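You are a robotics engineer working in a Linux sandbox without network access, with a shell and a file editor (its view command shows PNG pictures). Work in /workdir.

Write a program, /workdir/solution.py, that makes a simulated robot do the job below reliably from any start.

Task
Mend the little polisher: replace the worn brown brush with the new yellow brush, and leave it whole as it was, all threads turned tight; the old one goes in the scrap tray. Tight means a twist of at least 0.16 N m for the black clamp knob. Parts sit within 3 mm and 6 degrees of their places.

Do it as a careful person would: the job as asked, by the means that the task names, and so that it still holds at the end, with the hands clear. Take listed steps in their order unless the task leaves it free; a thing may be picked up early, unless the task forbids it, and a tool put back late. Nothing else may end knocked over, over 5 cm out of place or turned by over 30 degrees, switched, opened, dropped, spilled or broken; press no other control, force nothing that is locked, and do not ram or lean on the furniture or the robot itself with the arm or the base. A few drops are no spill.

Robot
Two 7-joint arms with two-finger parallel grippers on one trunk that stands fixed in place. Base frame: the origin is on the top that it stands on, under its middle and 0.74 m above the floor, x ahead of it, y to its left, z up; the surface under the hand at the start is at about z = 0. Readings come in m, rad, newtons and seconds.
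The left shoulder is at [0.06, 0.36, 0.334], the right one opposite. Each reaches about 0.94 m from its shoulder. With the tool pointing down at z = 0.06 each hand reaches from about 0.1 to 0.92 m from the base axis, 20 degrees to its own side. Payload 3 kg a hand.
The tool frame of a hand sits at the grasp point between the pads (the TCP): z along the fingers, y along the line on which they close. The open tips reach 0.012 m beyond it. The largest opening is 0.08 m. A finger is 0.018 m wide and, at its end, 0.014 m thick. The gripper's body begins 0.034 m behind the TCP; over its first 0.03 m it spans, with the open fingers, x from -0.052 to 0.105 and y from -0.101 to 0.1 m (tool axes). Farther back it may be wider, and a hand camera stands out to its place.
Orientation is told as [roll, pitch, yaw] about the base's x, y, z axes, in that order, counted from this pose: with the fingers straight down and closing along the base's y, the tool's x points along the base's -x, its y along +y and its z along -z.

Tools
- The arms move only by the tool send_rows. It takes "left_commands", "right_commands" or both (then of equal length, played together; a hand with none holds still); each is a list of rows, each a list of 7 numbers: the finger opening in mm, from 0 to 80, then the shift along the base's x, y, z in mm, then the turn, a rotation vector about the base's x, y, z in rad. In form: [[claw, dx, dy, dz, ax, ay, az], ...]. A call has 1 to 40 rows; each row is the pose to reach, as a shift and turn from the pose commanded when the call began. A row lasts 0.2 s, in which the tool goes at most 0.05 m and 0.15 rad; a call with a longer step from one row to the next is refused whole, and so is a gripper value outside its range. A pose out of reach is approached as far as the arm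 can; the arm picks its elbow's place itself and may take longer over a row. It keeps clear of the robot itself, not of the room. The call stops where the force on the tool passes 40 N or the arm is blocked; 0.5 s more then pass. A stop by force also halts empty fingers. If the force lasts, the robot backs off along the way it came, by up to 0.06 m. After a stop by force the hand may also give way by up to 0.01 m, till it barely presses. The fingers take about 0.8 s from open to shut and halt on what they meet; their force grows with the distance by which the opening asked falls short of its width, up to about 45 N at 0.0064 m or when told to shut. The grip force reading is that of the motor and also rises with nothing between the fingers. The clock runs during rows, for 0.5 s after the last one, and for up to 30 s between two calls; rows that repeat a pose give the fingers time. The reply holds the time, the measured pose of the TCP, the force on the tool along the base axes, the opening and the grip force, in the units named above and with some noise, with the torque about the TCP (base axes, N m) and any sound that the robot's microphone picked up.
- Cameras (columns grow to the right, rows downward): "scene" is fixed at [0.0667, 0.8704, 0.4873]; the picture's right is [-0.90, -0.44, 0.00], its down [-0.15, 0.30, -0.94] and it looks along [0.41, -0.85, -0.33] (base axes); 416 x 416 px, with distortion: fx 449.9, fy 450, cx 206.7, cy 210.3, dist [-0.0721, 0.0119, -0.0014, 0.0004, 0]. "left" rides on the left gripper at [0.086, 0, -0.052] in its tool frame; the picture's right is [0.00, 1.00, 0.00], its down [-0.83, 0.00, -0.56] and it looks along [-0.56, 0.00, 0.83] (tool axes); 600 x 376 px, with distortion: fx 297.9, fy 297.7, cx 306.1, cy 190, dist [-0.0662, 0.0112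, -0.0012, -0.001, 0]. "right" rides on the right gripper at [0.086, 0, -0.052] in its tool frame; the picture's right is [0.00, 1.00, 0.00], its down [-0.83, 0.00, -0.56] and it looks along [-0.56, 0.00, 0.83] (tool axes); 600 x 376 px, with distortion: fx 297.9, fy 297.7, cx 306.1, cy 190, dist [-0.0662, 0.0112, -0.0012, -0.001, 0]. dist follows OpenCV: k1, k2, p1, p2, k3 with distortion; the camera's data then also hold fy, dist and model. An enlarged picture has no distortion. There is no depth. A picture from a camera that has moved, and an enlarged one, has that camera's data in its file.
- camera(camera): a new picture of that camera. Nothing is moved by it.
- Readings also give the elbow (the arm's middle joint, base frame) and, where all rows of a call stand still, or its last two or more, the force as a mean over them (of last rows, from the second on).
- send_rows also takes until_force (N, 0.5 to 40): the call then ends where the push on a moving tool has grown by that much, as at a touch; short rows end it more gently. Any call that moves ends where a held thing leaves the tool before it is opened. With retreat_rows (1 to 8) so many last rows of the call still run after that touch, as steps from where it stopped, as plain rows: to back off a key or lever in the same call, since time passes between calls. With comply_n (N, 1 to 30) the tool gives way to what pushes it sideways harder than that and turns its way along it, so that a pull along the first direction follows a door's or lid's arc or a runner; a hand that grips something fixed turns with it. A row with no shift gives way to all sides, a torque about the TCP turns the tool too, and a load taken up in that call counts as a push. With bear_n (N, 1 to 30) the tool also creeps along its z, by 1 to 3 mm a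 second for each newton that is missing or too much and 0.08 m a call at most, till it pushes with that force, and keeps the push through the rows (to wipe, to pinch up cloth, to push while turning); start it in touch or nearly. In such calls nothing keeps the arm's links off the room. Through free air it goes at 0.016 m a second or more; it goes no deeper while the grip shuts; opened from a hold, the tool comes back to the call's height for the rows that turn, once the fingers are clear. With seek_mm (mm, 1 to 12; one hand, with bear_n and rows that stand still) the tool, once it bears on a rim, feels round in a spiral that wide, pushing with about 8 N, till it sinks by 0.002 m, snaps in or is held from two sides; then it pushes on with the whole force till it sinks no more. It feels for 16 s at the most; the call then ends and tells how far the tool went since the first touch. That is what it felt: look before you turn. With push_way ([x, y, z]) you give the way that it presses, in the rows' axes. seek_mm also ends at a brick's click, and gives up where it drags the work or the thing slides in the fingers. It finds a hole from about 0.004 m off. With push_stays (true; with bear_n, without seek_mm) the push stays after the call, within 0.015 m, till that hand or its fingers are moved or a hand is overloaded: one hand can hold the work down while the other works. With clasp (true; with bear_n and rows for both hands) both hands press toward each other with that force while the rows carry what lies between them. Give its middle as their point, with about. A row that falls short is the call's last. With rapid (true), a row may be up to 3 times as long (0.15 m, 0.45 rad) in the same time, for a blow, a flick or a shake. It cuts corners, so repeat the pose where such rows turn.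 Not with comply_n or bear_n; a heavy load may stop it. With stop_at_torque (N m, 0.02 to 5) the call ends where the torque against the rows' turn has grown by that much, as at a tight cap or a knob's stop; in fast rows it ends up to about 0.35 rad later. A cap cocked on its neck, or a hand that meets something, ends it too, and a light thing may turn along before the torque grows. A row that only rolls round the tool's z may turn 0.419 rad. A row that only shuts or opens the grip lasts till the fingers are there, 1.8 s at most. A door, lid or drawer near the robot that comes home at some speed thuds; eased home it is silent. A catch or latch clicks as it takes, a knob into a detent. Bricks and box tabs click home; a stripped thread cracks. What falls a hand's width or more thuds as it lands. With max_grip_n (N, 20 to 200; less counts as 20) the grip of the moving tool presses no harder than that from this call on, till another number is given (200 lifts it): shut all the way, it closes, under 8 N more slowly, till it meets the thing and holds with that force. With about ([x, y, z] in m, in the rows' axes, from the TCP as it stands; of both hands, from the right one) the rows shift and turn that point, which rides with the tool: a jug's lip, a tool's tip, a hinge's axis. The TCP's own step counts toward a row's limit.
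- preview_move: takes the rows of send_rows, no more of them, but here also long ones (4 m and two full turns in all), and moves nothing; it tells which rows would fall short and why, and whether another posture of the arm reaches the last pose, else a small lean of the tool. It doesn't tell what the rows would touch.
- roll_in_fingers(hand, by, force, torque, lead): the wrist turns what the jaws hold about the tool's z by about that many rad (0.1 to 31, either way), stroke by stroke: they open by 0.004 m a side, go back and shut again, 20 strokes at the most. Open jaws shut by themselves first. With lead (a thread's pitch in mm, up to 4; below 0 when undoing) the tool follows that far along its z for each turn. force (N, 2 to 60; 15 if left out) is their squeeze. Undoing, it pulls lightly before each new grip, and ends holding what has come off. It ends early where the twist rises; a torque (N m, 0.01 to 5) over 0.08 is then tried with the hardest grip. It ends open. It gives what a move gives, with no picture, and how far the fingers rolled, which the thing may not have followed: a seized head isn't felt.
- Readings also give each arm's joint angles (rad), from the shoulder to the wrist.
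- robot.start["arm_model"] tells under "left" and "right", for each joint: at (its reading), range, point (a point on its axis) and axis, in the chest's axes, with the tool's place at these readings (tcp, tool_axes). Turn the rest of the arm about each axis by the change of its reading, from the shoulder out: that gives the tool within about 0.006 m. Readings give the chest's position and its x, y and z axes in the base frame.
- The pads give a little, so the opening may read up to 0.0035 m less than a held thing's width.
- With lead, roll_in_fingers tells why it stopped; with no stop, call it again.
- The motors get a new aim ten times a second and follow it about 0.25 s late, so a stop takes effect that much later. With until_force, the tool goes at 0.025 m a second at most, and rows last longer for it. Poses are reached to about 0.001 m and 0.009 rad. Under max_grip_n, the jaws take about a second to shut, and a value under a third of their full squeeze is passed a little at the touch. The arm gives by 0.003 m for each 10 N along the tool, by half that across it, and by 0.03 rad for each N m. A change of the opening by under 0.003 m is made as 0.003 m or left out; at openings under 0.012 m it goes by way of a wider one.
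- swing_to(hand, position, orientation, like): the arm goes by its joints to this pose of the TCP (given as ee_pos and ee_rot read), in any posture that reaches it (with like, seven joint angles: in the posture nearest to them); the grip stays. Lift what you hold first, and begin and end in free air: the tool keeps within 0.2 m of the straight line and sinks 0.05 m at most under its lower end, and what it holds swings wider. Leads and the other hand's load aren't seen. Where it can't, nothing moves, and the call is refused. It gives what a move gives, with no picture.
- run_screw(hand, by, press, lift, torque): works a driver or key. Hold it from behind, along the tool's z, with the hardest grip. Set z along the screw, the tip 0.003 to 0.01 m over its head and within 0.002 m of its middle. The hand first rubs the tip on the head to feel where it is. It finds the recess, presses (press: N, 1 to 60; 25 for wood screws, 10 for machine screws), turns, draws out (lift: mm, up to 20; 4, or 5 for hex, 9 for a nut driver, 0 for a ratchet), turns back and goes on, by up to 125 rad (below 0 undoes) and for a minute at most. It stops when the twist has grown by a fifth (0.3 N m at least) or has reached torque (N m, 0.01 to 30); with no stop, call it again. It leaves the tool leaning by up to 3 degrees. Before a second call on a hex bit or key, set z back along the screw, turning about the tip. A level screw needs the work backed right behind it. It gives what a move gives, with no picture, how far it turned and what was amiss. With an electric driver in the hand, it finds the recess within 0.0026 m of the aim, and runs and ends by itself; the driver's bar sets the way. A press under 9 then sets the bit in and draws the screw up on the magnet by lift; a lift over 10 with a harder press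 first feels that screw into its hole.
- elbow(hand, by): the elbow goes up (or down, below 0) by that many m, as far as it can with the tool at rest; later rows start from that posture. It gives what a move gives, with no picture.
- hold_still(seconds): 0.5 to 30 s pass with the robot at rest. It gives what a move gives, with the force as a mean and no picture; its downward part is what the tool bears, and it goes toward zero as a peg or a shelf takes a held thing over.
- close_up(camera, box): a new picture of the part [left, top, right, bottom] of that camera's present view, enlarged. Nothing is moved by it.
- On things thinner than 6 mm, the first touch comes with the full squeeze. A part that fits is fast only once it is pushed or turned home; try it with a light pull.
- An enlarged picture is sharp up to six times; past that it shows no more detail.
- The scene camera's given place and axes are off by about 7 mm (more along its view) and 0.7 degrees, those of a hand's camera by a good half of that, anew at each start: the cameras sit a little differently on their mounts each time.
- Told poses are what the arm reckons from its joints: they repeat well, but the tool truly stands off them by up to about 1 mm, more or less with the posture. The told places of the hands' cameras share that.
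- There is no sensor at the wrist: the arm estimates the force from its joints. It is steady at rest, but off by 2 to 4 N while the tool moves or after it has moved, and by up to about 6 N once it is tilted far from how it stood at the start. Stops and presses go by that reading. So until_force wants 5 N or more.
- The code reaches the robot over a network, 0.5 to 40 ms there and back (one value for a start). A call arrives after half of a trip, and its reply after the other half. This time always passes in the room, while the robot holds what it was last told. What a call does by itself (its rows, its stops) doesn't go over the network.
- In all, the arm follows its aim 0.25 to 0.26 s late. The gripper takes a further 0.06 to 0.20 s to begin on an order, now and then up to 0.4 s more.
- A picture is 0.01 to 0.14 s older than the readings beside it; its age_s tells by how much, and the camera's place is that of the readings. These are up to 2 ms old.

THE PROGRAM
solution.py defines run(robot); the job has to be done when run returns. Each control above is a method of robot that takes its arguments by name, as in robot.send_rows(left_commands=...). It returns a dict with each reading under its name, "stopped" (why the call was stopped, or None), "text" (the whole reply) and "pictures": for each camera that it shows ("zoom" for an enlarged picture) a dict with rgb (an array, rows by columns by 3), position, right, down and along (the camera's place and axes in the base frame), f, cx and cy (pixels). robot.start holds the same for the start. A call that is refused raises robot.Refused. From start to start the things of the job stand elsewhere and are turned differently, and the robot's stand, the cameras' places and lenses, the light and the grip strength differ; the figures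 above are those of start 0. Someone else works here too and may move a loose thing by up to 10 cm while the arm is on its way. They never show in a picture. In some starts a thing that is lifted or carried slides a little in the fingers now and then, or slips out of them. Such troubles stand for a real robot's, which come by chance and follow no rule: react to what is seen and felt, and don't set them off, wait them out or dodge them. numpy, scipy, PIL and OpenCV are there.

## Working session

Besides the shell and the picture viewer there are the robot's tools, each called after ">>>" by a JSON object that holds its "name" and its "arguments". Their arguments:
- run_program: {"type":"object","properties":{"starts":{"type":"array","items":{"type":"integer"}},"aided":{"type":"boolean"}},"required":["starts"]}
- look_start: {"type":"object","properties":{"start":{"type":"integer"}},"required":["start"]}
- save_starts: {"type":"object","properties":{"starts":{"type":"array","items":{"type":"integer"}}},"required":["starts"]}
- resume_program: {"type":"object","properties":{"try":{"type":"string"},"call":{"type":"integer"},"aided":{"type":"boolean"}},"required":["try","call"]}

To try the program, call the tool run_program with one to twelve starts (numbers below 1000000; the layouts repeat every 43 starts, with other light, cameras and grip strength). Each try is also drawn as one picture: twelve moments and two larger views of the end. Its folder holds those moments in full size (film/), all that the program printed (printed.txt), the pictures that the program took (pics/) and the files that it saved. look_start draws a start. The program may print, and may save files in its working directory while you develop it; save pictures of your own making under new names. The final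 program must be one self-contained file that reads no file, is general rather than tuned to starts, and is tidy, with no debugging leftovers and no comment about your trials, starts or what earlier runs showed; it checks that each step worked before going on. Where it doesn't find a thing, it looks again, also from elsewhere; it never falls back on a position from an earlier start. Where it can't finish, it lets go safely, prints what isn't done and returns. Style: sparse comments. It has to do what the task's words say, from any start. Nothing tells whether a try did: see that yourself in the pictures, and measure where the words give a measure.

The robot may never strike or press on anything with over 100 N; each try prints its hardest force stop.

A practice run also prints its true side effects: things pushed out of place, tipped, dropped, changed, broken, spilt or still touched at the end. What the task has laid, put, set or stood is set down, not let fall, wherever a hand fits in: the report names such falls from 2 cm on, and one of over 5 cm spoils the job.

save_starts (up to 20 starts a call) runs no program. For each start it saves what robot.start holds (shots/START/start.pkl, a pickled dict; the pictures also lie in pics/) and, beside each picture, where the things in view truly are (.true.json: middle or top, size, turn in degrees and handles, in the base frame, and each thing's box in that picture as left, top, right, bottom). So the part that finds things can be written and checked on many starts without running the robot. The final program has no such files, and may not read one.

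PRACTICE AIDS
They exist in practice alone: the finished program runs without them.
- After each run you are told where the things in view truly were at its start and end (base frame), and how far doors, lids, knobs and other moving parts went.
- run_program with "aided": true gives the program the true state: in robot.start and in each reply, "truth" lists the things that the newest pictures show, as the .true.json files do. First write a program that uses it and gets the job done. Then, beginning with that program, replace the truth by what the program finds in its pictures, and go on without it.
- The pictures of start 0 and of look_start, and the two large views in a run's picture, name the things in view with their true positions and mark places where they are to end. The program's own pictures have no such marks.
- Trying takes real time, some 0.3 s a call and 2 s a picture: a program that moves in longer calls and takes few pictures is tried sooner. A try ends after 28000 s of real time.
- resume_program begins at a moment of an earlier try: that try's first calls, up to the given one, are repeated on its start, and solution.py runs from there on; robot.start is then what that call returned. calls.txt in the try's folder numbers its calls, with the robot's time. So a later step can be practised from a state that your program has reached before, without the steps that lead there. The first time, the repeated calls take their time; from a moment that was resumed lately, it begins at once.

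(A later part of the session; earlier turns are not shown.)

```bash
cd /workdir; cat dev/b_kin.py; cat dev/d_arm.py
```

```text
class Chain:
    """Kinematics of one arm, for many postures at once."""

    def __init__(self, model, chest):
        self.zero = np.array(model['at'])
        self.low, self.high = np.array(model['range']).T
        self.point = np.array(model['point']) + chest
        self.axis = np.array(model['axis'])
        self.axis /= np.linalg.norm(self.axis, axis=1)[:, None]
        self.tcp = np.array(model['tcp']) + chest
        self.tool = Rot.from_matrix(np.array(model['tool_axes']).T).as_matrix()
        self.shoulder = self.point[0]
        self.mirror = np.sign(self.axis[0, 2])

    def forward(self, q):
        R = np.tile(np.eye(3), (len(q), 1, 1))
        t = np.zeros((len(q), 3))
        points, axes = [], []
        for j in range(7):
            points.append(R @ self.point[j] + t)
            axes.append(R @ self.axis[j])
            R = R @ Rot.from_rotvec(np.outer(q[:, j] - self.zero[j], self.axis[j])).as_matrix()
            t = points[-1] - R @ self.point[j]
        return R @ self.tcp + t, R @ self.tool, np.stack(points, 1), np.stack(axes, 1)

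    def inverse(self, p, R):
        """Postures with the elbow straight up, and how far each stays from the joints' limits."""
        out = p - 0.21 * R[:, :, 2] - self.shoulder
        bearing = np.arctan2(out[:, 1], out[:, 0])
        yaw = np.arctan2(-R[:, 0, 1], R[:, 1, 1])
        middle = (self.low[6] + self.high[6]) / 2
        q = np.tile([0, 0, 0, 2.1, 0, 1.1, 0], (len(p), 1))
        q[:, 0] = self.mirror * bearing
        q[:, 6] = middle + wrap(self.mirror * (bearing - yaw) - middle)
        free = [0, 1, 3, 4, 5, 6]
        for _ in range(20):
            tcp, tool, points, axes = self.forward(q)
            miss = np.c_[p - tcp, 0.3 * Rot.from_matrix(R @ tool.transpose(0, 2, 1)).as_rotvec()]
            J = np.concatenate([np.cross(axes, tcp[:, None] - points), 0.3 * axes], 2)[:, free]
            step = np.linalg.solve(J @ J.transpose(0, 2, 1) + 1e-4 * np.eye(6), J @ miss[..., None])[..., 0]
            q[:, free] += step / np.maximum(1, np.abs(step).max(1) / 0.4)[:, None]
            q = np.clip(q, self.low, self.high)
        slack = np.minimum(q - self.low, self.high - q).min(1)
        slack = np.minimum(slack, 0.4 * (q[:, 3] - 0.6))
        return q, np.where(np.linalg.norm(miss, axis=1) < 0.002, slack, -1.0)

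    def balls(self, q):
        """Centres and radii of balls that cover the hand, the wrist and the forearm."""
        tcp, tool, points, _ = self.forward(q)
        hand = tcp[:, None] + HAND_BALLS[:, :3] @ tool.transpose(0, 2, 1)
        shares = np.linspace(0, 1, 6)[:, None]
        arm = points[:, 4:5] * (1 - shares) + points[:, 3:4] * shares
        return np.concatenate([hand, arm], 1), np.r_[HAND_BALLS[:, 3], np.full(6, 0.08)]


class Arm:
    """One arm with its gripper and camera; aim and aim_rot are the pose last commanded."""

    def __init__(self, robot, name, state):
        self.robot, self.name, self.state = robot, name, state
        self.chain = Chain(state['arm_model'][name], np.array(state['chest position']))
        self.side = np.sign(self.chain.shoulder[1])
        self.rest_yaw = 1.3 * self.side
        self.rest_point = at(self.chain.shoulder, 0.42) + 0.24 * heading(self.rest_yaw)
        self.opening = min(80.0, 1000 * self.width)
        self.held = None
        self.level = 0.0  # the lean at which the held part is level
        self.resting = False
        self.calibrated = False
        self.blocked = []
        self.aim, self.aim_rot = self.pos, self.rot
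        camera = robot.start['pictures'][name]
        axes = np.array([camera['right'], camera['down'], camera['along']]).T
        self.mount = np.r_[(camera['position'] - self.pos) @ self.rot, Rot.from_matrix(self.rot.T @ axes).as_rotvec()]

    def reading(self, key):
        return np.array(self.state[f'{self.name}_{key}'], float)

    @property
    def pos(self):
        return self.reading('ee_pos')

    @property
    def rot(self):
        return Rot.from_euler('xyz', self.reading('ee_rot')).as_matrix() @ TOOL_DOWN

    @property
    def width(self):
        return float(self.reading('width'))

    @property
    def yaw(self):
        return np.arctan2(-self.aim_rot[0, 1], self.aim_rot[1, 1])

    @property
    def lean(self):
        return np.arctan2(-self.aim_rot[:, 2] @ heading(self.yaw), -self.aim_rot[2, 2])

    def call(self, tool, **options):
        try:
            reply = getattr(self.robot, tool)(**options)
        except self.robot.Refused as refusal:
            return {'stopped': f'refused: {refusal}'}
        self.state.update(reply)
        return reply

    def bearing(self, point):
        return np.arctan2(point[1] - self.chain.shoulder[1], point[0] - self.chain.shoulder[0])

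    def check_hold(self, stopped):
        if self.held and ('left the tool' in (stopped or '') or self.width < self.opening / 1000 + 0.003):
            self.held = None
            raise Slip(self)

    def follow(self, points, rots, settle=0, **options):
        """Go through these poses; returns why the move was stopped, if it was."""
        self.resting = False
        for first in range(0, len(points), 22):
            p, R = points[first:first + 22], rots[first:first + 22]
            rows = np.c_[np.full(len(p), self.opening), 1000 * (p - self.aim),
                         Rot.from_matrix(R @ self.aim_rot.T).as_rotvec()].tolist()
            rows += rows[-1:] * settle * (first + 22 >= len(points))
            stopped = self.call('send_rows', **{f'{self.name}_commands': rows}, **options)['stopped']
            self.aim, self.aim_rot = p[-1], R[-1]
            if stopped and 'as much as was asked' in stopped:
                self.aim = at(self.aim, self.pos[2])
            elif stopped or np.linalg.norm(self.pos - self.aim) > 0.006 or turn_between(self.aim_rot, self.rot) > 0.04:
                self.aim, self.aim_rot = self.pos, self.rot
                stopped = stopped or 'fell short'
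            self.check_hold(stopped)
            if stopped:
                return stopped
        return None

    def glide(self, point, rot=None, step=0.03, swivel=0.12, **options):
        turn = np.zeros(3) if rot is None else Rot.from_matrix(rot @ self.aim_rot.T).as_rotvec()
        count = int(max(np.linalg.norm(point - self.aim) / step, np.linalg.norm(turn) / swivel)) + 1
        shares = np.linspace(0, 1, count + 1)[1:, None]
        return self.follow(self.aim + shares * (point - self.aim),
                           Rot.from_rotvec(shares * turn).as_matrix() @ self.aim_rot, **options)

    def move(self, point, rot=None, **options):
        """Glide to a pose that has to be reached."""
        if self.glide(point, rot, **options):
            self.baulk(point, self.yaw)

    def feel(self, z, force, step=0.006):
        """Go straight up or down to this height; returns whether a touch stopped the hand before."""
        stopped = self.glide(at(self.aim, z), step=step, until_force=force)
        if stopped == 'fell short':
            self.baulk(self.aim, self.yaw)
        return bool(stopped)

    def touch(self, z):
        """Go down gently, to this height at most; returns the height that is reached."""
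        # Noise in the force can stop the hand in free air, so a stop is tried once more.
        if self.feel(z, 6, step=0.002):
            self.feel(z, 6, step=0.002)
        return self.pos[2]

    def descend(self, z, step=0.006):
        """Go down with open fingers; returns False, with the hand eased off, if they land on something."""
        if self.feel(z, 8, step) and self.pos[2] > z + 0.002:
            self.glide(self.pos + 0.002 * UP)
            return False
        return True

    def baulk(self, point, yaw):
        """Give up a way to a place and start over from the resting posture."""
        self.blocked.append((point, yaw))
        self.rest()
        raise Again

    def vault(self, point, yaw, lean):
        """Go high over everything to a pose; returns why that failed, if it did."""
        if self.glide(at(self.aim, max(self.aim[2], HIGH))) and self.aim[2] > TRAVEL - 0.01:
            self.glide(at(self.aim - 0.08 * heading(self.bearing(self.aim)), HIGH))
        self.raise_elbow()
        over = at(point, max(point[2], HIGH))
        stopped = self.swing(over, stance(yaw, lean)) and self.follow(*self.route(over, yaw, lean, HIGH))
        return stopped or self.glide(point, settle=1)

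    def rest(self):
        if not self.resting and all(self.vault(self.rest_point, self.rest_yaw, LEAN) for _ in range(3)):
            raise Trouble(f"the {self.name} arm can't get out of the way")
        self.resting = True

    def fingers(self, opening):
        if abs(opening - self.opening) > 1:
            self.opening = opening
            self.follow(self.aim[None], self.aim_rot[None], settle=1)

    def grasp(self, part, width=None):
        """Take hold of a part; opens again and returns False if nothing of its width is there."""
        width = width or part.width
        # Short of shut, so that emptied fingers don't close on the spindle.
        self.fingers(1000 * width - 9)
        if abs(self.width - width) > 0.004:
            self.release(1000 * width + 25)
            return False
        self.held, self.level = part, self.lean
        return True

    def release(self, opening=55):
        self.held = None
        self.fingers(opening)

    def swing(self, point, rot):
        """Go by the joints, in free air, to the posture with the elbow up."""
        posture = self.chain.inverse(point[None], rot[None])[0][0]
        stopped = self.call('swing_to', hand=self.name, position=point.tolist(), like=posture.tolist(),
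                            orientation=Rot.from_matrix(rot @ TOOL_DOWN).as_euler('xyz').tolist())['stopped']
        self.resting = False
        self.aim, self.aim_rot = (self.pos, self.rot) if stopped else (point, rot)
        self.check_hold(stopped)
        return stopped

    def raise_elbow(self):
        """Bring the elbow back up, where the plans expect it, if it has sunk."""
        posture = self.chain.inverse(self.aim[None], self.aim_rot[None])[0]
        sunk = self.chain.forward(posture)[2][0, 3, 2] - self.reading('elbow')[2]
        if sunk > 0.05:
            self.check_hold(self.call('elbow', hand=self.name, by=float(sunk))['stopped'])

    def spin(self, centre, angle):
        """Turn the knob anticlockwise by about this angle, following its thread; returns whether it was there."""
        way, middle, height, turned = np.sign(angle), self.yaw, self.aim[2], 0.0
        for _ in range(30):
            self.release(50)
            self.glide(at(centre, height + PITCH * turned / (2 * np.pi)))
            self.glide(self.aim, stance(middle - 1.4 * way), swivel=0.4, settle=1)
            if not self.grasp(KNOB):
                return False
            begin = wrap(self.yaw - middle)
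            stroke = way * min(1.4 - way * begin, abs(angle - turned))
            stopped = self.glide(self.aim + PITCH * stroke / (2 * np.pi) * UP, stance(middle + begin + stroke),
                                 swivel=0.4, settle=1, **({} if way > 0 else {'stop_at_torque': 0.3}))
            turned += wrap(self.yaw - middle) - begin
            if abs(angle - turned) < 0.5 or stopped not in (None, 'fell short'):
                break
        self.release(50)
        self.glide(self.aim, stance(middle - 0.6 * way), swivel=0.4, settle=1)
        return True

    def roll(self, by, **options):
        lead = np.sign(by) * 1000 * PITCH
        reply = self.call('roll_in_fingers', hand=self.name, by=by, force=25, lead=lead, **options)
        self.aim, self.aim_rot, self.opening = self.pos, self.rot, 1000 * self.width
        return reply['stopped'] or '', abs(reply.get('fingers rolled', 0))

    def slide_on(self, seat):
        """Push the held part down the spindle; returns whether it has got to its seat."""
        for _ in range(4):
            if not self.feel(seat + 0.005, 8):
                self.touch(seat - 0.004)
            if self.pos[2] < seat + 0.002:
                break
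            self.glide(self.pos + at(self.pos - self.aim, 0) / 2)
        # The part may hang a little low in the fingers.
        return -0.003 < self.pos[2] - seat < 0.0095

    def dab(self, xy):
        """Touch down with the held knob at this place; returns the height of the touch."""
        self.move(at(self.aim, self.pos[2] + 0.006), step=0.004)
        self.move(at(xy, self.aim[2]), settle=1)
        return self.touch(KNOB_ON_TIP + KNOB.grip - 0.004)

    def catch_tip(self):
        """Dab the held knob round in a spiral till it sinks on to the spindle's tip; returns whether it has."""
        middle = self.aim - 0.0005 * heading(self.yaw)
        # Well off the middle it can only land on top, which tells how low it hangs in the fingers.
        on_top = min(self.dab(middle + side * heading(self.yaw + np.pi / 2)) for side in (-0.005, 0.005))
        for k in range(19):
            sunk = on_top - self.dab(middle + 0.0006 * np.sqrt(k) * heading(2.4 * k))
            if sunk > 0.002:
                return sunk < 0.006
        return False

    def route(self, point, yaw, lean, height):
        """Poses that lead up, round the arm's own base at this height or above, and down."""
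        start, end = (np.array([apart(p, self.chain.shoulder), self.bearing(p), wrap(y - self.bearing(p)), tip, p[2]])
                      for p, y, tip in ((self.aim, self.yaw, self.lean), (point, yaw, lean)))
        # The wrist may be wound by more than half a turn.
        wound = -self.chain.mirror * self.reading('joint angles')[6]
        start[2] = wound + wrap(start[2] - wound)
        keys = [start, np.r_[start[:4], max(start[4], height)], np.r_[end[:4], max(end[4], height)], end]
        legs = [end[None]]
        for a, b in zip(keys[-2::-1], keys[:0:-1]):
            out, round_, turn, tip, rise = b - a
            length = np.linalg.norm([out, max(a[0], b[0]) * round_, rise])
            rows = max(length / 0.028, np.hypot(round_ + turn, tip) / 0.08)
            shares = np.linspace(0, np.pi, int(np.ceil(rows - 1e-6)), endpoint=False)
            legs.insert(0, a + (1 - np.cos(shares))[:, None] / 2 * (b - a))
        out, bearing, turn, tip, z = np.concatenate(legs).T
        points = at(self.chain.shoulder, 0) + out[:, None] * heading(bearing) + z[:, None] * UP
        return points, stance(bearing + turn, tip)

    def merit(self, points, rots, solids):
        """For each pose: 1 or more if it is well clear of the joints' limits and the solids, below 0 if not."""
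        postures, slack = self.chain.inverse(points, rots)
        centres, radii = self.chain.balls(postures)
        room = (distance(solids, centres) - radii).min(1)
        if self.held:
            rim = points[:, None] + circle(self.held.radius, 0.01 - self.held.grip, 8)
            room = np.minimum(room, distance(solids, rim).min(1))
        return np.minimum(slack / 0.4, room / 0.03)

    def look(self, mask=True):
        view = View(self.call('camera', camera=self.name)['pictures'][self.name], self.pos, self.rot, self.mount)
        for side in (-1, 1) if mask else ():
            pad = self.width / 2
            view.hide(lattice([-0.011, 0.011], side * (pad + np.array([0, 0.016])), [-0.008, 0.012]))
            view.hide(np.r_[lattice([-0.011, 0.011], side * (pad + np.array([0.006, 0.018])), [-0.006]),
                            lattice([-0.013, 0.013], side * (pad + np.array([0.012, 0.04])), [-0.035])])
        return view

    def look_past(self):
        """A view of the room, without what the hand holds."""
        view = self.look()
        if self.held:
            radius, grip = self.held.radius + 0.003, self.held.grip
            view.hide(np.r_[circle(radius, 0.02 - grip, 24), circle(radius, -grip, 24)] @ stance(0, self.level))
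        return view

    def in_fingers(self):
        """How far the held part lies off the TCP toward the wrist; None if it has tipped in the fingers."""
        view = self.look()
        axes = view.rot @ stance(0, self.level).T
        level, share = fit(view, self.held, view.pos, (0.005, 0.001, 0, 0, 0, 0), axes, held=True)
        loose, better = fit(view, self.held, view.pos, (0.006, 0.001, 0.007, 0, 0.3, 0), axes, held=True)
        if better > max(share + 0.15, 0.5) and abs(loose[4]) > 0.08:
            return None
        return level[0] if share > 0.33 else 0.0
```

```bash
cd /workdir; sed -n 1,400p dev/e_job.py
```

```text
class Job:
    def __init__(self, robot):
        state = dict(robot.start)
        self.arms = [Arm(robot, name, state) for name in ('left', 'right')]
        self.stack = [WORN, *OVER_THE_BRUSH]
        self.spots = {}
        self.floors = {}
        self.room = None
        self.decoys = []
        self.tight = True

    # What is where

    def seat(self, part):
        """Height of a part's foot on the spindle."""
        under = self.stack[:self.stack.index(part)] if part in self.stack else self.stack
        return COLLAR_TOP + sum(p.height for p in under) + 0.001 * (part is KNOB)

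    def other(self, arm):
        return next(each for each in self.arms if each is not arm)

    def home(self, part):
        if part in self.stack:
            return BASE
        return TRAY if self.floors.get(part) == TRAY_FLOOR else None

    def body(self, thing):
        """The solids that make up a thing where it stands."""
        x, y, yaw = self.spots[thing]
        if thing is BASE:
            return [Solid(x, y, yaw, 0.087, 0.067, 0, BASE_TOP), post((x, y), 0.01, SPINDLE_TOP + 0.005),
                    post((x, y), 0.047 if self.stack else 0.02, self.seat(None))]
        if thing is TRAY:
            return [Solid(x, y, yaw, 0.075, 0.065, 0, 0.022)]
        if thing is LEAFLET:
            ridge = at((x, y), 0) + 0.17 * heading(yaw)
            return [Solid(*ridge[:2], yaw, 0.17, 0.21, 0.008, 0.29, taper=0.577)]
        return [post((x, y), thing.radius, self.floors[thing] + thing.height)]

    def bodies(self, *but):
        return [solid for thing in self.spots if thing not in but for solid in self.body(thing)]

    def solids(self, arm, but=None):
        """What an arm has to keep clear of while the other one rests."""
        solids = [*FIXTURES, *self.bodies(but)]
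        for each in self.arms:
            x, y, _ = each.chain.shoulder
            solids += [post((x, y), 0.07, 0.14), post((x, y), 0.058, 0.4), Solid(x - 0.07, y, 0, 0.08, 0.1, 0, 0.04)]
            if each is not arm:
                solids += [Solid(x, y, each.rest_yaw, 0, 0.07, 0.06, 0.75),
                           Solid(*each.rest_point[:2], each.rest_yaw, 0.16, 0, 0.1, 0.75, 0.39)]
        return solids

    def find(self, thing, views, middle, reach, fallen=False):
        """Note where the views show a thing near the middle; returns whether they do."""
        taken = self.bodies(thing, TRAY if thing is WORN else None) + self.decoys if isinstance(thing, Part) else []
        lies = [(lie, 0.0, taken) for lie in (thing, *TUMBLED.get(thing, ()) * fallen)]
        if fallen and thing in PERCHED:
            hubs = [post(self.spots[part], 0.02, 1) for part in self.floors if part is not thing]
            lies.append((PERCHED[thing], PERCH, hubs + [solid for solid in taken if solid.top > BASE_TOP]))
        for lie, floor, taken in lies:
            spot = search(views, lie, middle, reach, floor, taken)
            if spot is not None:
                self.spots[thing] = spot
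                if isinstance(thing, Part):
                    inset = -distance([self.body(TRAY)[0]._replace(top=1)], at(spot, 0)) if thing is WORN else 0
                    self.floors[thing] = TRAY_FLOOR if inset > 0.045 else floor
                return True
        return False

    def notice(self, view):
        """Follow things that no longer show where they were."""
        for thing, spot in list(self.spots.items()):
            seen, right = np.ravel(votes([view], thing, spot[None], self.floors.get(thing, 0.0)))
            if seen > 0.9 and right < (thing.least - 0.2) * seen:
                self.find(thing, [view], spot, (0.12, 0.12))

    def survey(self):
        views = []
        for arm in self.arms:
            arm.release(80)
            arm.glide(at(arm.aim, max(arm.aim[2], 0.40)))
            arm.rest()
        for arm in self.arms:
            for _ in range(3):
                mount, share = mount_by_pads(arm.look(mask=False), arm.mount)
                if share > 0.6:
                    arm.mount = mount
                    break
                arm.swing(arm.aim + 0.03 * UP, stance(0.4 * arm.side, 0.5))
            else:
                raise Trouble(f"the {arm.name} camera doesn't show the fingers")
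            views.append(arm.look())
        missing = [BASE, TRAY, LEAFLET, YELLOW]
        for point in ((0.42, 0.18, 0.45), (0.48, 0.38, 0.45), (0.32, 0.12, 0.5)):
            for arm in self.arms:
                arm.swing(np.array(point) * [1, arm.side, 1], stance(0, 0.6))
                views.append(arm.look())
                arm.rest()
            missing = [thing for thing in missing if not self.find(thing, views, (0.32, 0), (0.32, 0.68))]
            if not missing:
                break
        if set(missing) - {LEAFLET}:
            raise Trouble("can't find the " + ', '.join(thing.name for thing in missing))
        cells = lattice(np.arange(0, 0.7, 0.005), np.arange(-0.8, 0.8, 0.005), [0.0]).reshape(140, -1, 3)
        free = np.any([view.read(view.colours, view.pixels(cells), smooth=False) >> TABLE & 1 for view in views], 0)
        room = 0.005 * ndimage.distance_transform_edt(np.pad(free, 1))[1:-1, 1:-1]
        self.room = cells[::5, ::5].reshape(-1, 3), room[::5, ::5].ravel()

    def hunt(self, arm, thing, middle):
        """Look for a thing from higher up and from all sides."""
        self.activate(arm)
        lookouts = [at(middle, 0.38) + reach * heading(yaw) for reach, yaw in
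                    ((0.1, 0), (0.2, 1.2), (0.2, -1.2), (0.12, 2.6), (0.12, -2.6))]
        for point in lookouts + [np.array([0.42, y * arm.side, 0.45]) for y in (0.18, 0.4, -0.05)]:
            merit, yaw = self.approach(arm, point, [point[2]], 0.6)
            if merit > 0:
                self.travel(arm, point, yaw, 0.6)
                if self.find(thing, [arm.look_past()], point, (0.35, 0.35), fallen=True):
                    return True
        return False

    def locate(self, arm, part, middle):
        """Find a loose part from where the hand is, or else from elsewhere."""
        view = arm.look()
        if not (self.find(part, [view], middle, (0.13, 0.13), fallen=True) or self.hunt(arm, part, middle)):
            raise Trouble(f"can't find the {part.name}")
        self.notice(view)

    # Getting there

    def approach(self, arm, xy, heights, lean, but=None, yaws=None):
        """The best yaw to work at a place from, with its merit."""
        turns = span(2.4, 0.15) if yaws is None else wrap(yaws - arm.bearing(xy))
        yaws = arm.bearing(xy) + turns
        points = np.tile([at(xy, z) for z in heights], (len(turns), 1))
        rots = stance(np.repeat(yaws, len(heights)), lean)
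        merits = arm.merit(points, rots, self.solids(arm, but)).reshape(len(turns), -1).min(1)
        merits[np.abs(turns) > 2.45] = -1
        for point, yaw in arm.blocked:
            merits[(np.abs(wrap(yaws - yaw)) < 0.4) & (apart(point, xy) < 0.025)] = -1
        best = (np.tanh(merits) - 0.04 * np.abs(turns)).argmax()
        return merits[best], yaws[best]

    def site(self, arm, part, thing, lean=None):
        """Merit and yaw for handling a part on the spindle, in the tray or where it lies."""
        foot = self.seat(part) if thing is BASE else TRAY_FLOOR if thing is TRAY else self.floors[part]
        heights = (*np.linspace(foot + part.grip, TRAVEL, 4), HIGH)
        return self.approach(arm, self.spots[thing], heights, part.lean if lean is None else lean, but=thing)

    def serves(self, arm, part, goal):
        return arm.calibrated and self.site(arm, part, goal)[0] > 0

    def parking(self, arm, part):
        """A free place for the held part, from where it can be brought to its goal, and the yaw to set it down."""
        fetcher = arm if self.serves(arm, part, TRAY if part is WORN else BASE) else self.other(arm)
        visits = dict.fromkeys([(arm, round(arm.level, 1)), (fetcher, round(part.lean, 1))])
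        cells, room = self.room
        room = np.minimum(room, distance(self.solids(arm), cells)) - part.radius
        stretch = np.maximum(apart(cells.T, arm.chain.shoulder), 0.6)
        from_mast = np.minimum(apart(cells.T, (0, 0)), 0.25)
        cost = apart(cells.T, arm.aim) + 2 * (stretch - from_mast) - 3 * np.minimum(room, 0.06)
        places, tried = [], []
        for i in np.argsort(cost):
            if len(places) >= 20 or len(tried) >= 120:
                break
            if room[i] > 0.025 and all(apart(cells[i], other) > 0.03 for other in tried):
                tried.append(cells[i])
                merits, yaws = zip(*(self.approach(each, cells[i], (part.grip, 0.12, TRAVEL, HIGH), lean,
                                                   yaws=span(3.1, 0.3)) for each, lean in visits))
                if min(merits) > 0.1:
                    turn = abs(yaws[0] - arm.bearing(cells[i]))
                    places.append((cost[i] + 0.04 * turn - 0.3 * min(*merits, 0.7), i, yaws[0]))
        if not places:
            raise Trouble(f'there is no free place for the {part.name}')
        _, i, yaw = min(places)
        return cells[i], yaw

    def travel(self, arm, point, yaw, lean):
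        """Go to a pose: just over the spindle's height if that way is clear, else high up."""
        points, rots = arm.route(point, yaw, lean, TRAVEL)
        high = points[:, 2] >= TRAVEL - 1e-6
        merits = arm.merit(points[high], rots[high], self.solids(arm))
        if merits.min() > np.clip(min(merits[0], merits[-1]), 0, 0.4) - 0.05:
            arm.raise_elbow()
            if not arm.follow(points, rots, settle=1):
                return
        if arm.vault(point, yaw, lean):
            arm.baulk(point, yaw)

    def activate(self, arm):
        self.other(arm).rest()

    def choose(self, part, goal):
        """The arm and lean to take a part with, and the goal; None for it if the part has to be parked on the way."""
        source = BASE if part in self.stack else part

        def score(arm, lean, end, least):
            merit = min(self.site(arm, part, place, lean)[0] for place in (source, end) if place)
            if merit <= least or not arm.calibrated and BASE in (source, end):
                return 0
            reach = 0 if end or least else min(apart(self.spots[source], arm.chain.shoulder), 0.45)
            return min(merit - least, 0.7) + 0.1 * (not arm.resting) + 2 * reach

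        ways = [([part.lean], goal, 0), ([part.lean], None, 0)]
        ways += [([0.0, LEAN / 2, LEAN], None, least) for least in (0, -0.2) if source is part]
        for leans, end, least in ways:
            scores = {(arm, lean): score(arm, lean, end, least) for arm in self.arms for lean in leans}
            arm, lean = max(scores, key=scores.get)
            if scores[arm, lean] > 0:
                self.activate(arm)
                return arm, lean, end
        raise Trouble(f'neither arm can reach the {part.name}')

    # Measuring

    def calibrate(self, arm):
        """Find how the camera sits, from the buffing wheel as seen on the way down to it."""
        self.activate(arm)
        arm.release(80)
        for _ in range(4):
            heights = (0.34, 0.275, 0.215)
            merit, yaw = self.approach(arm, self.spots[BASE], heights, LEAN, but=BASE)
            if merit <= 0:
                return
            spot = self.spots[BASE]
            try:
                self.travel(arm, at(spot, heights[0]), yaw, LEAN)
                if not self.find(BASE, [arm.look()], spot, (0.13, 0.13)):
                    self.hunt(arm, BASE, spot)
                    continue
            except Again:
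                continue
            if apart(spot, self.spots[BASE]) > 0.02:
                continue
            views = []
            for z in heights:
                arm.glide(at(self.spots[BASE], z), settle=2)
                views.append(arm.look(mask=False))
            mount, middle, share = mount_by_part(views, arm.mount, WHEEL, at(self.spots[BASE], self.seat(CREAM)))
            if share > 0.45:
                arm.mount, arm.calibrated = mount, True
                self.spots[BASE][:2] = middle
                return

    def measure_spindle(self, view):
        """Note where the view shows the spindle; returns whether it does."""
        part = COLLAR if not self.stack else WHEEL if KNOB in self.stack else self.stack[-1]
        z = part.grip + (COLLAR_TOP if not self.stack else self.seat(CREAM if part is WHEEL else part))
        spot = self.spots[BASE]
        params, share = fit(view, part, at(spot, z), (0.003, 0.003, 0, 0, 0, 0))
        seen = search([view], HALF_HIDDEN_BASE, spot, (0.13, 0.13))
        if seen is not None and share < 0.6:
            # A fit that bears out the known place needs fewer edges.
            share += 0.1 * (apart(seen, spot) < 0.015 and np.linalg.norm(params) < 0.0015)
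            shift, better = fit(view, part, at(seen, z), (0.008, 0.008, 0, 0, 0, 0))
            if better > share:
                spot, params, share = seen, shift, better
        if share > 0.38:
            self.spots[BASE] = spot + at(params, 0)
        return share > 0.38

    def lookout(self, arm, target, radius, yaw, lean):
        """Go where a ring on the target shows beside the held part."""
        view = arm.look_past()
        axes = stance(yaw) @ TOOL_DOWN
        shifts = lattice((0, 0.06, 0.11, 0.16, 0.22), (0, -0.08, 0.08, -0.15, 0.15, -0.22, 0.22), (0, 0.06))
        points = at(target, TRAVEL) + shifts[np.argsort(np.linalg.norm(shifts * [1, 1.5, 2], axis=1))] @ axes.T
        rots = stance(np.full(len(points), yaw), lean)
        merits = np.minimum(*(arm.merit(p, rots, self.solids(arm)) for p in (points, points * [1, 1, 0] + HIGH * UP)))
        scores = []
        for point, merit in zip(points, merits):
            view.place(point, rots[0], arm.mount)
            free = merit > 0.2 and all(apart(point, other) > 0.025 for other, _ in arm.blocked)
            scores.append(free * view.shows(view.pixels(target + circle(radius, 0, 16))).mean())
        self.travel(arm, points[np.argmax(scores)], yaw, lean)
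        return arm.look_past()

    def reach_spindle(self, arm, part):
        """Come near the spindle and measure it; returns the yaw to work there from."""
        for _ in range(4):
            spot = self.spots[BASE]
            merit, yaw = self.site(arm, part, BASE)
            if merit <= 0:
                break
            if arm.held:
                view = self.lookout(arm, at(spot, self.seat(part)), 0.028, yaw, part.lean)
            else:
                self.travel(arm, at(spot, TRAVEL), self.site(arm, FLANGE, BASE)[1] if part is KNOB else yaw, LEAN)
                view = arm.look()
            if not self.measure_spindle(view):
                self.hunt(arm, BASE, spot)
            elif apart(spot, self.spots[BASE]) < 0.012:
                self.notice(view)
                return yaw
        raise Again

    def measure_part(self, view, part):
        """Note where a close view shows a part; returns how it lies, None if that is unclear."""
        spot, floor = self.spots[part], self.floors[part]
        lies = (part, *TUMBLED.get(part, ()))
        fits = [(*fit(view, lie, at(spot, floor + lie.grip), (0.007, 0.007, 0, 0, 0, 0.53 if lie.lobe else 0)), lie)
                for lie in lies if lie.rims]
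        params, share, lie = max(fits, key=lambda each: each[1])
        if share > 0.42:
            self.spots[part] = at(spot + params[:3], 0.0)
            return lie
        for lie in lies:
            seen = search([view], lie, spot, (0.015, 0.015), floor)
            if seen is not None:
                self.spots[part] = seen
                return lie
        return None

    # Handling

    def lift(self, arm, clear):
        """Draw the held part straight up till the TCP is at the clear height."""
        for _ in range(4):
            if not arm.feel(clear, 14, step=0.01):
                return
            arm.glide(arm.aim + at(np.clip(arm.reading('wrist_force') * 1e-4, -5e-4, 5e-4), -0.001))
        arm.feel(self.seat(arm.held) + arm.held.grip - 0.002, 8)
        arm.release()
        raise Again

    def straddle(self, arm, part, yaw, foot):
        """Bring the open fingers round a part on the spindle; returns False if they land on something."""
        self.travel(arm, at(self.spots[BASE], TRAVEL), yaw, part.lean)
        return arm.descend(foot + part.grip, step=0.01)

    def take_off(self, arm, part):
        arm.release()
        if not self.straddle(arm, part, self.reach_spindle(arm, part), self.seat(part)):
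            raise Again
        if part is KNOB:
            self.tight = False
            if not arm.spin(self.spots[BASE], 36):
                raise Again
            if not any('come off' in arm.roll(-12)[0] for _ in range(8)):
                raise Trouble("the knob doesn't come off")
        if not arm.grasp(part):
            raise Again
        self.lift(arm, SPINDLE_TOP + part.grip + 0.008)
        self.stack.remove(part)

    def pick_up(self, arm, part, lean):
        """Take a part from the table; returns whether it is held fit to go on to its goal."""
        arm.release()
        spot = self.spots[part]
        self.travel(arm, at(spot, TRAVEL), self.site(arm, part, part, lean)[1], lean)
        self.locate(arm, part, spot)
        if apart(spot, self.spots[part]) > 0.015 or apart(spot, arm.aim) > 0.015:
            raise Again
        floor = self.floors[part]
        arm.move(at(self.spots[part], floor + part.grip + 0.06), settle=2)
        seen = self.measure_part(arm.look(), part)
        lie, spot = seen or part, self.spots[part]
        z = floor + lie.grip
        if lie is not part:
            yaws = None if lie.rims else spot[2] + np.array([0, np.pi])
            merit, yaw = self.approach(arm, spot, (z, TRAVEL, HIGH), 0.0, but=part, yaws=yaws)
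            if merit <= 0:
                arm.blocked += [(spot, yaw) for yaw in span(3.2, 0.7)]
                raise Again
            arm.release(72)
            self.travel(arm, at(spot, z + 0.06), yaw, 0.0)
        arm.move(at(spot, z + (0.04 if seen else 0.06)))
        level = arm.descend(lie.grip if floor == PERCH else z)
        if not arm.grasp(part, lie.width):
            if not level:
                arm.blocked.append((spot, arm.yaw))
            elif not seen:
                self.decoys.append(post(spot, 0.01, 1))
            raise Again
        del self.spots[part], self.floors[part]
        arm.move(arm.aim + 0.03 * UP, step=0.008)
        if not lie.rims:
            # Set down at a lean, it tips over on to a face.
            arm.level = LEAN
        elif lie is not part:
            self.hand_over(arm, lie.grip + part.grip - part.height)
        return seen is part and level and floor != PERCH

    def hand_over(self, giver, gap):
        """Turn the held part over: the other hand takes it from the far end, with its TCP this gap away."""
        taker, part = self.other(giver), giver.held
        out, yaw = np.array([0, taker.side, 0]), taker.side * np.pi / 2
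        sideways = stance(yaw, np.pi / 2)
        taker.release(62)
        if (giver.follow(*giver.route(MEETING, -yaw, np.pi / 2, MEETING[2]))
                or taker.follow(*taker.route(MEETING + (gap + 0.1) * out, yaw, np.pi / 2, MEETING[2]))
                or taker.glide(taker.aim, sideways @ Rot.from_euler('z', yaw).as_matrix(), swivel=0.3)):
            raise Trouble(f"the hands can't meet to turn the {part.name} over")
        taker.glide(MEETING + gap * out, step=0.01, until_force=8)
        if taker.grasp(part):
            taker.level = 0.0
            giver.release(75)
        giver.glide(MEETING - 0.1 * out)
        taker.glide(MEETING + 0.1 * out)
```

```bash
cd /workdir; sed -n 401,800p dev/e_job.py; cat dev/reach.py; cat dev/sub.py; cat dev/debug.py
```

```text
        taker.glide(taker.aim, sideways, swivel=0.3)

    def set_down(self, arm, xy, floor, yaw):
        """Returns False, with the part still held, if something is in the way."""
        part = arm.held
        z = floor + part.grip
        self.travel(arm, at(xy, z + 0.04), yaw, arm.level)
        arm.feel(z + 0.01, 6)
        if arm.touch(z - 0.005) > z + 0.018:
            arm.glide(at(xy, TRAVEL))
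            return False
        arm.release(max(55, arm.opening + 25))
        self.spots[part], self.floors[part] = at(xy, 0.0), floor
        arm.glide(at(xy, z + 0.04), step=0.015)
        arm.glide(at(xy, TRAVEL), settle=1)
        self.locate(arm, part, xy)
        return True

    def park(self, arm):
        self.activate(arm)
        for _ in range(3):
            cell, yaw = self.parking(arm, arm.held)
            if self.set_down(arm, cell, 0.0, yaw):
                return
            cells, room = self.room
            room[:] = np.minimum(room, np.linalg.norm(cells - cell, axis=1) - 0.08)
        raise Trouble(f'there is no free place for the {arm.held.name}')

    def scrap(self, arm, part):
        for _ in range(4):
            spot = self.spots[TRAY]
            merit, yaw = self.site(arm, part, TRAY)
            if merit <= 0:
                break
            view = self.lookout(arm, at(spot, 0.01), 0.075, yaw, part.lean)
            if not self.find(TRAY, [view], spot, (0.13, 0.13)):
                self.hunt(arm, TRAY, spot)
            elif apart(spot, self.spots[TRAY]) < 0.02 and self.set_down(arm, self.spots[TRAY], TRAY_FLOOR, yaw):
                return
        raise Again

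    def put_on(self, arm, part):
        yaw = self.reach_spindle(arm, part)
        clear = SPINDLE_TOP + part.grip + 0.008
        arm.move(at(self.spots[BASE], clear), stance(yaw, part.lean), settle=1)
        offset = 0.0 if part is KNOB else arm.in_fingers()
        if offset is None:
            raise Again
        arm.move(at(self.spots[BASE], clear - 0.003) - offset * heading(yaw), step=0.004, settle=1)
        if not (arm.catch_tip() if part is KNOB else arm.slide_on(self.seat(part) + part.grip)):
            self.lift(arm, clear)
            raise Again
        arm.release()
        self.stack.append(part)
        if part is KNOB:
            self.tighten(arm)
        else:
            arm.feel(SPINDLE_TOP + 0.02, 12, step=0.02)

    def tighten(self, arm):
        """Screw the knob down, and feel with shut fingers whether it has come down all the way."""
        if not arm.spin(self.spots[BASE], -30):
            raise Slip(arm)
        top, firm = self.seat(KNOB) + KNOB.height, False
        for _ in range(8):
            stopped, rolled = arm.roll(15, torque=TWIST)
            if firm and 'twist' in stopped and rolled < 2:
                break
            firm = 'twist' in stopped
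            arm.glide(at(self.spots[BASE], self.seat(KNOB) + KNOB.grip - 0.001))
        else:
            raise Trouble("the knob doesn't come tight")
        arm.release(60)
        arm.glide(at(self.spots[BASE], top + 0.025))
        arm.fingers(0)
        self.tight = abs(arm.touch(top + 0.008) - 0.012 - top) < 0.002
        arm.glide(at(arm.aim, TRAVEL))

    def recover(self, part, arm, lost):
        """Find a part that has slipped: feel for it on the spindle if it was lost there, else look for it."""
        self.activate(arm)
        arm.release()
        arm.feel(max(arm.aim[2], TRAVEL), 12, step=0.02)
        if part in self.stack:
            self.stack.remove(part)
        if apart(lost, self.spots[BASE]) < 0.03:
            yaw, foot = self.site(arm, part, BASE)[1], KNOB_ON_TIP if part is KNOB else self.seat(part)
            if any(self.straddle(arm, part, yaw, foot) for _ in range(2)) and arm.grasp(part):
                self.stack.append(part)
            arm.release()
            arm.feel(SPINDLE_TOP + 0.03, 12, step=0.02)
        if part not in self.stack:
            self.locate(arm, part, lost)

    def carry(self, part, goal):
        arm, lean, goal = self.choose(part, goal)
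        if part in self.stack:
            self.take_off(arm, part)
        elif not self.pick_up(arm, part, lean):
            return
        if goal is BASE:
            self.put_on(arm, part)
        elif goal is TRAY:
            self.scrap(arm, part)

    def bring(self, part, goal):
        """Bring a part to the goal: the spindle (BASE), the TRAY, or anywhere on the table (None)."""
        slip, self.decoys = None, []
        for arm in self.arms:
            arm.blocked.clear()
        for _ in range(20):
            holders = [arm for arm in self.arms if arm.held]
            try:
                if slip:
                    self.recover(part, *slip)
                    slip = None
                elif holders:
                    self.park(holders[0])
                elif self.home(part) is not goal or part is KNOB and goal is BASE and not self.tight:
                    self.carry(part, goal)
                else:
                    return
            except Again:
                continue
            except Slip as event:
                print(f'The {part.name} has slipped from the fingers.')
                slip = event.args[0], event.args[0].pos
        raise Trouble(f"the {part.name} can't be brought to its place")

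    def mend(self):
        self.survey()
        for arm in sorted(self.arms, key=lambda arm: apart(arm.chain.shoulder, self.spots[BASE])):
            self.calibrate(arm)
        for part in reversed(OVER_THE_BRUSH):
            self.bring(part, None)
        self.bring(WORN, TRAY)
        for part in (YELLOW, *OVER_THE_BRUSH):
            self.bring(part, BASE)

    def withdraw(self):
        """Put down what is still held and take the hands clear."""
        for arm in sorted(self.arms, key=lambda arm: arm.resting):
            with suppress(Trouble):
                if arm.held:
                    self.park(arm)
            with suppress(Trouble):
                if arm.held:
                    arm.feel(0.0, 6)
                arm.release(max(55, arm.opening))
            with suppress(Trouble):
                arm.rest()

    def undone(self):
        steps = {'put the worn brush in the tray': self.home(WORN) is TRAY,
                 **{f'fit the {part.name}': part in self.stack and WORN not in self.stack
                    for part in (YELLOW, *OVER_THE_BRUSH)},
                 'tighten the knob': self.tight and WORN not in self.stack}
        return [step for step, done in steps.items() if not done]


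def run(robot):
    job = Job(robot)
    try:
        job.mend()
        print('The polisher is mended.')
    except Trouble as trouble:
        print(f'Stopped: {trouble}. Not done: {", ".join(job.undone())}.')
    finally:
        job.withdraw()
import sys; sys.argv=['x']
exec(open('/workdir/dev/fake.py').read().split("def one(")[0])
def grid(n):
    class R: pass
    r=R(); r.start=pickle.load(open(f'/workdir/shots/{n}/start.pkl','rb')); job=Job(r); job.spots.update(layout(n)); job.floors[YELLOW]=0.0; job.stack=[WORN,SPACER,BLACK,CREAM]
    job.activate=lambda a:None
    for a in job.arms: a.calibrated=a.resting=True
    rows=[]
    for x in np.arange(0.72,-0.16,-0.04):
        s=''
        for y in np.arange(0.72,-0.73,-0.04):
            p=np.array([x,y,0.0])
            solids=[so for so in job.solids(job.arms[0],FLANGE) if so.top!=0.21 and so.top!=0.75]
            if distance(solids,p+0.005*UP)<0.024: s+='#'; continue
            job.spots[FLANGE]=p; job.floors[FLANGE]=0.0
            try: job.choose(FLANGE,None); s+='.'
            except Trouble: s+='X'
        rows.append(f'{x:5.2f} '+s)
    return rows
if __name__=='__main__':
    with mp.Pool(2) as P: G=P.map(grid,[26,6])
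    for a,b in zip(*G): print(a,' ',b[6:])
def sub(f,a,b):
    f='/workdir/dev/'+f if '/' not in f else f
    s=open(f).read(); assert s.count(a)==1,(f,a,s.count(a)); open(f,'w').write(s.replace(a,b))
def between(f,a,b,new):
    f='/workdir/dev/'+f
    s=open(f).read(); assert s.count(a)==1,(f,a,s.count(a)); i=s.index(a); j=s.index(b,i+1) if b else len(s); open(f,'w').write(s[:i]+new+s[j:])


# ---- dev wrapper ----
import time as _time, traceback as _tb, functools as _ft
_LOG = []
_TRUTH = {}
_STATE = {'depth': 0, 'job': None, 'n': 0, 'pic': 0}
_NAMES = {'polisher': 'little polisher', 'scrap tray': 'scrap tray', 'leaflet': 'polisher leaflet', 'worn brush': 'worn brown brush',
          'yellow brush': 'new yellow brush', 'black brush': 'black shine brush', 'buffing wheel': 'cream buffing wheel',
          'spacer': 'brass spacer', 'flange': 'steel flange', 'knob': 'black clamp knob'}


def _fmt(v):
    if isinstance(v, (Thing, Arm)):
        return v.name
    if isinstance(v, View):
        return f'view{getattr(v, "no", "")}'
    if isinstance(v, np.ndarray):
        return np.array2string(v, precision=4, suppress_small=True, separator=',', max_line_width=200) if v.size < 9 else f'arr{v.shape}'
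    if isinstance(v, (float, np.floating)):
        return f'{v:.4f}'
    if isinstance(v, (tuple, list)):
        return '(' + ','.join(_fmt(x) for x in v[:8]) + ')'
    return str(v)


def _log(text):
    job = _STATE['job']
    t = job.arms[0].state['time_s'] if job else 0
    with open('log.txt', 'a') as f:
        f.write(f'{t:6.1f} #{_STATE["n"]:<3d} ' + ' ' * _STATE['depth'] + text + '\n')


def _err(job, thing):
    tr = _TRUTH.get(_NAMES.get(thing.name))
    if tr is None or thing not in job.spots:
        return ''
    c = tr.get('centre', tr.get('top'))
    return f' spot={_fmt(job.spots[thing])} err_mm={np.round(1000 * (job.spots[thing][:2] - np.array(c[:2])), 1)}'


def _wrap(owner, name, quiet=False):
    fn = getattr(owner, name) if owner else globals()[name]

    @_ft.wraps(fn)
    def inner(*a, **k):
        shown = a[1:] if owner is Job else a
        head = f'{name}(' + ','.join(_fmt(x) for x in shown) + ')'
        if not quiet:
            _log(head)
        _STATE['depth'] += 1
        t0 = _time.process_time()
        try:
            out = fn(*a, **k)
        except BaseException as e:
            _STATE['depth'] -= 1
            _log(f'!! {name} raised {type(e).__name__} {e} line {_tb.extract_tb(e.__traceback__)[-1].lineno}')
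            raise
        _STATE['depth'] -= 1
        extra = ''
        if name == 'find':
            extra = _err(a[0], a[1])
        if name in ('measure_spindle', 'calibrate'):
            extra = _err(a[0], BASE)
        if name == 'measure_part':
            extra = _err(a[0], a[2])
        if quiet or out is not None or extra:
            _log(f'{head if quiet else name} -> {_fmt(out)}{extra}' + (f' cpu {_time.process_time() - t0:.1f}' if quiet else ''))
        return out
    if owner:
        setattr(owner, name, inner)
    else:
        globals()[name] = inner


for _n in ('survey hunt travel calibrate lookout reach_spindle lift take_off pick_up set_down park scrap put_on tighten recover bring withdraw hand_over straddle').split():
    _wrap(Job, _n)
for _n in 'find parking choose measure_spindle measure_part'.split():
    _wrap(Job, _n, True)
for _n in 'vault baulk in_fingers grasp roll spin catch_tip slide_on dab touch'.split():
    _wrap(Arm, _n, True)
for _n in 'fit mount_by_pads mount_by_part'.split():
    _wrap(None, _n, True)

_follow = Arm.follow


def _follow2(self, points, rots, settle=0, **options):
    out = _follow(self, points, rots, settle, **options)
    if out == 'fell short':
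        _log(f'  [fell short {self.name} at {_fmt(self.pos)} yaw {self.yaw:.2f} wanted {_fmt(points[-1])} rot {turn_between(self.rot, rots[-1]):.2f} q {_fmt(self.reading("joint angles"))}]')
    return out


Arm.follow = _follow2
_call, _look, _init = Arm.call, Arm.look, Job.__init__
_VIEWS = []


def _call2(self, tool, **options):
    _STATE['n'] += 1
    reply = _call(self, tool, **options)
    for tr in reply.get('truth') or []:
        _TRUTH[tr['name']] = tr
    if tool != 'camera' and 'time_s' in reply:
        _q = self.chain.inverse(self.pos[None], self.rot[None])[0]
        _e = self.chain.forward(_q)[2][0, 3]
        with open('q.txt', 'a') as f:
            f.write(f"{reply['time_s']:.1f} #{_STATE['n']} {tool[:5]} {self.name} {np.round(self.pos, 2)} yaw {np.arctan2(-self.rot[0, 1], self.rot[1, 1]):.2f} q {np.round(self.reading('joint angles'), 2)} elbow {np.round(self.reading('elbow'), 2)} plan {np.round(_e, 2)} off {np.linalg.norm(self.reading('elbow') - _e):.2f}\n")
    if reply.get('stopped'):
        _log(f'  [{tool} {self.name} pos={_fmt(self.pos)} F={_fmt(self.reading("wrist_force"))} w={self.width:.4f} stop={(reply.get("stopped") or "")[:70]}]')
    for key in reply:
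        if 'sound' in key or 'heard' in key:
            _log(f'  [sound {reply[key]}]')
    return reply


def _look2(self, mask=True):
    view = _look(self, mask)
    _STATE['pic'] += 1
    if np.linalg.norm(self.pos - self.aim) > 0.001 or turn_between(self.rot, self.aim_rot) > 0.012:
        _log(f'  [off aim {_fmt(1000 * (self.pos - self.aim))} {turn_between(self.rot, self.aim_rot):.3f}]')
    view.no = _STATE['pic']
    _VIEWS.append(dict(no=view.no, n=_STATE['n'], arm=self.name, picture={k: v for k, v in view.picture.items()}, pos=view.pos, rot=view.rot,
                       mount=self.mount.copy(), width=self.width, held=self.held.name if self.held else None,
                       truth={k: dict(v) for k, v in _TRUTH.items()}))
    return view


def _init2(self, robot):
    _init(self, robot)
    _STATE['job'] = self
    for tr in robot.start.get('truth') or []:
        _TRUTH[tr['name']] = tr


Arm.call, Arm.look, Job.__init__ = _call2, _look2, _init2
_run = run


def run(robot):
    import pickle
    try:
        _run(robot)
    except BaseException:
        _log(_tb.format_exc())
        print(_tb.format_exc()[-600:])
    finally:
        pickle.dump(_VIEWS, open('views.pkl', 'wb'))
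        print('calls', _STATE['n'], 'pics', _STATE['pic'], 'time', _STATE['job'].arms[0].state['time_s'], 'cpu', round(_time.process_time()))
```

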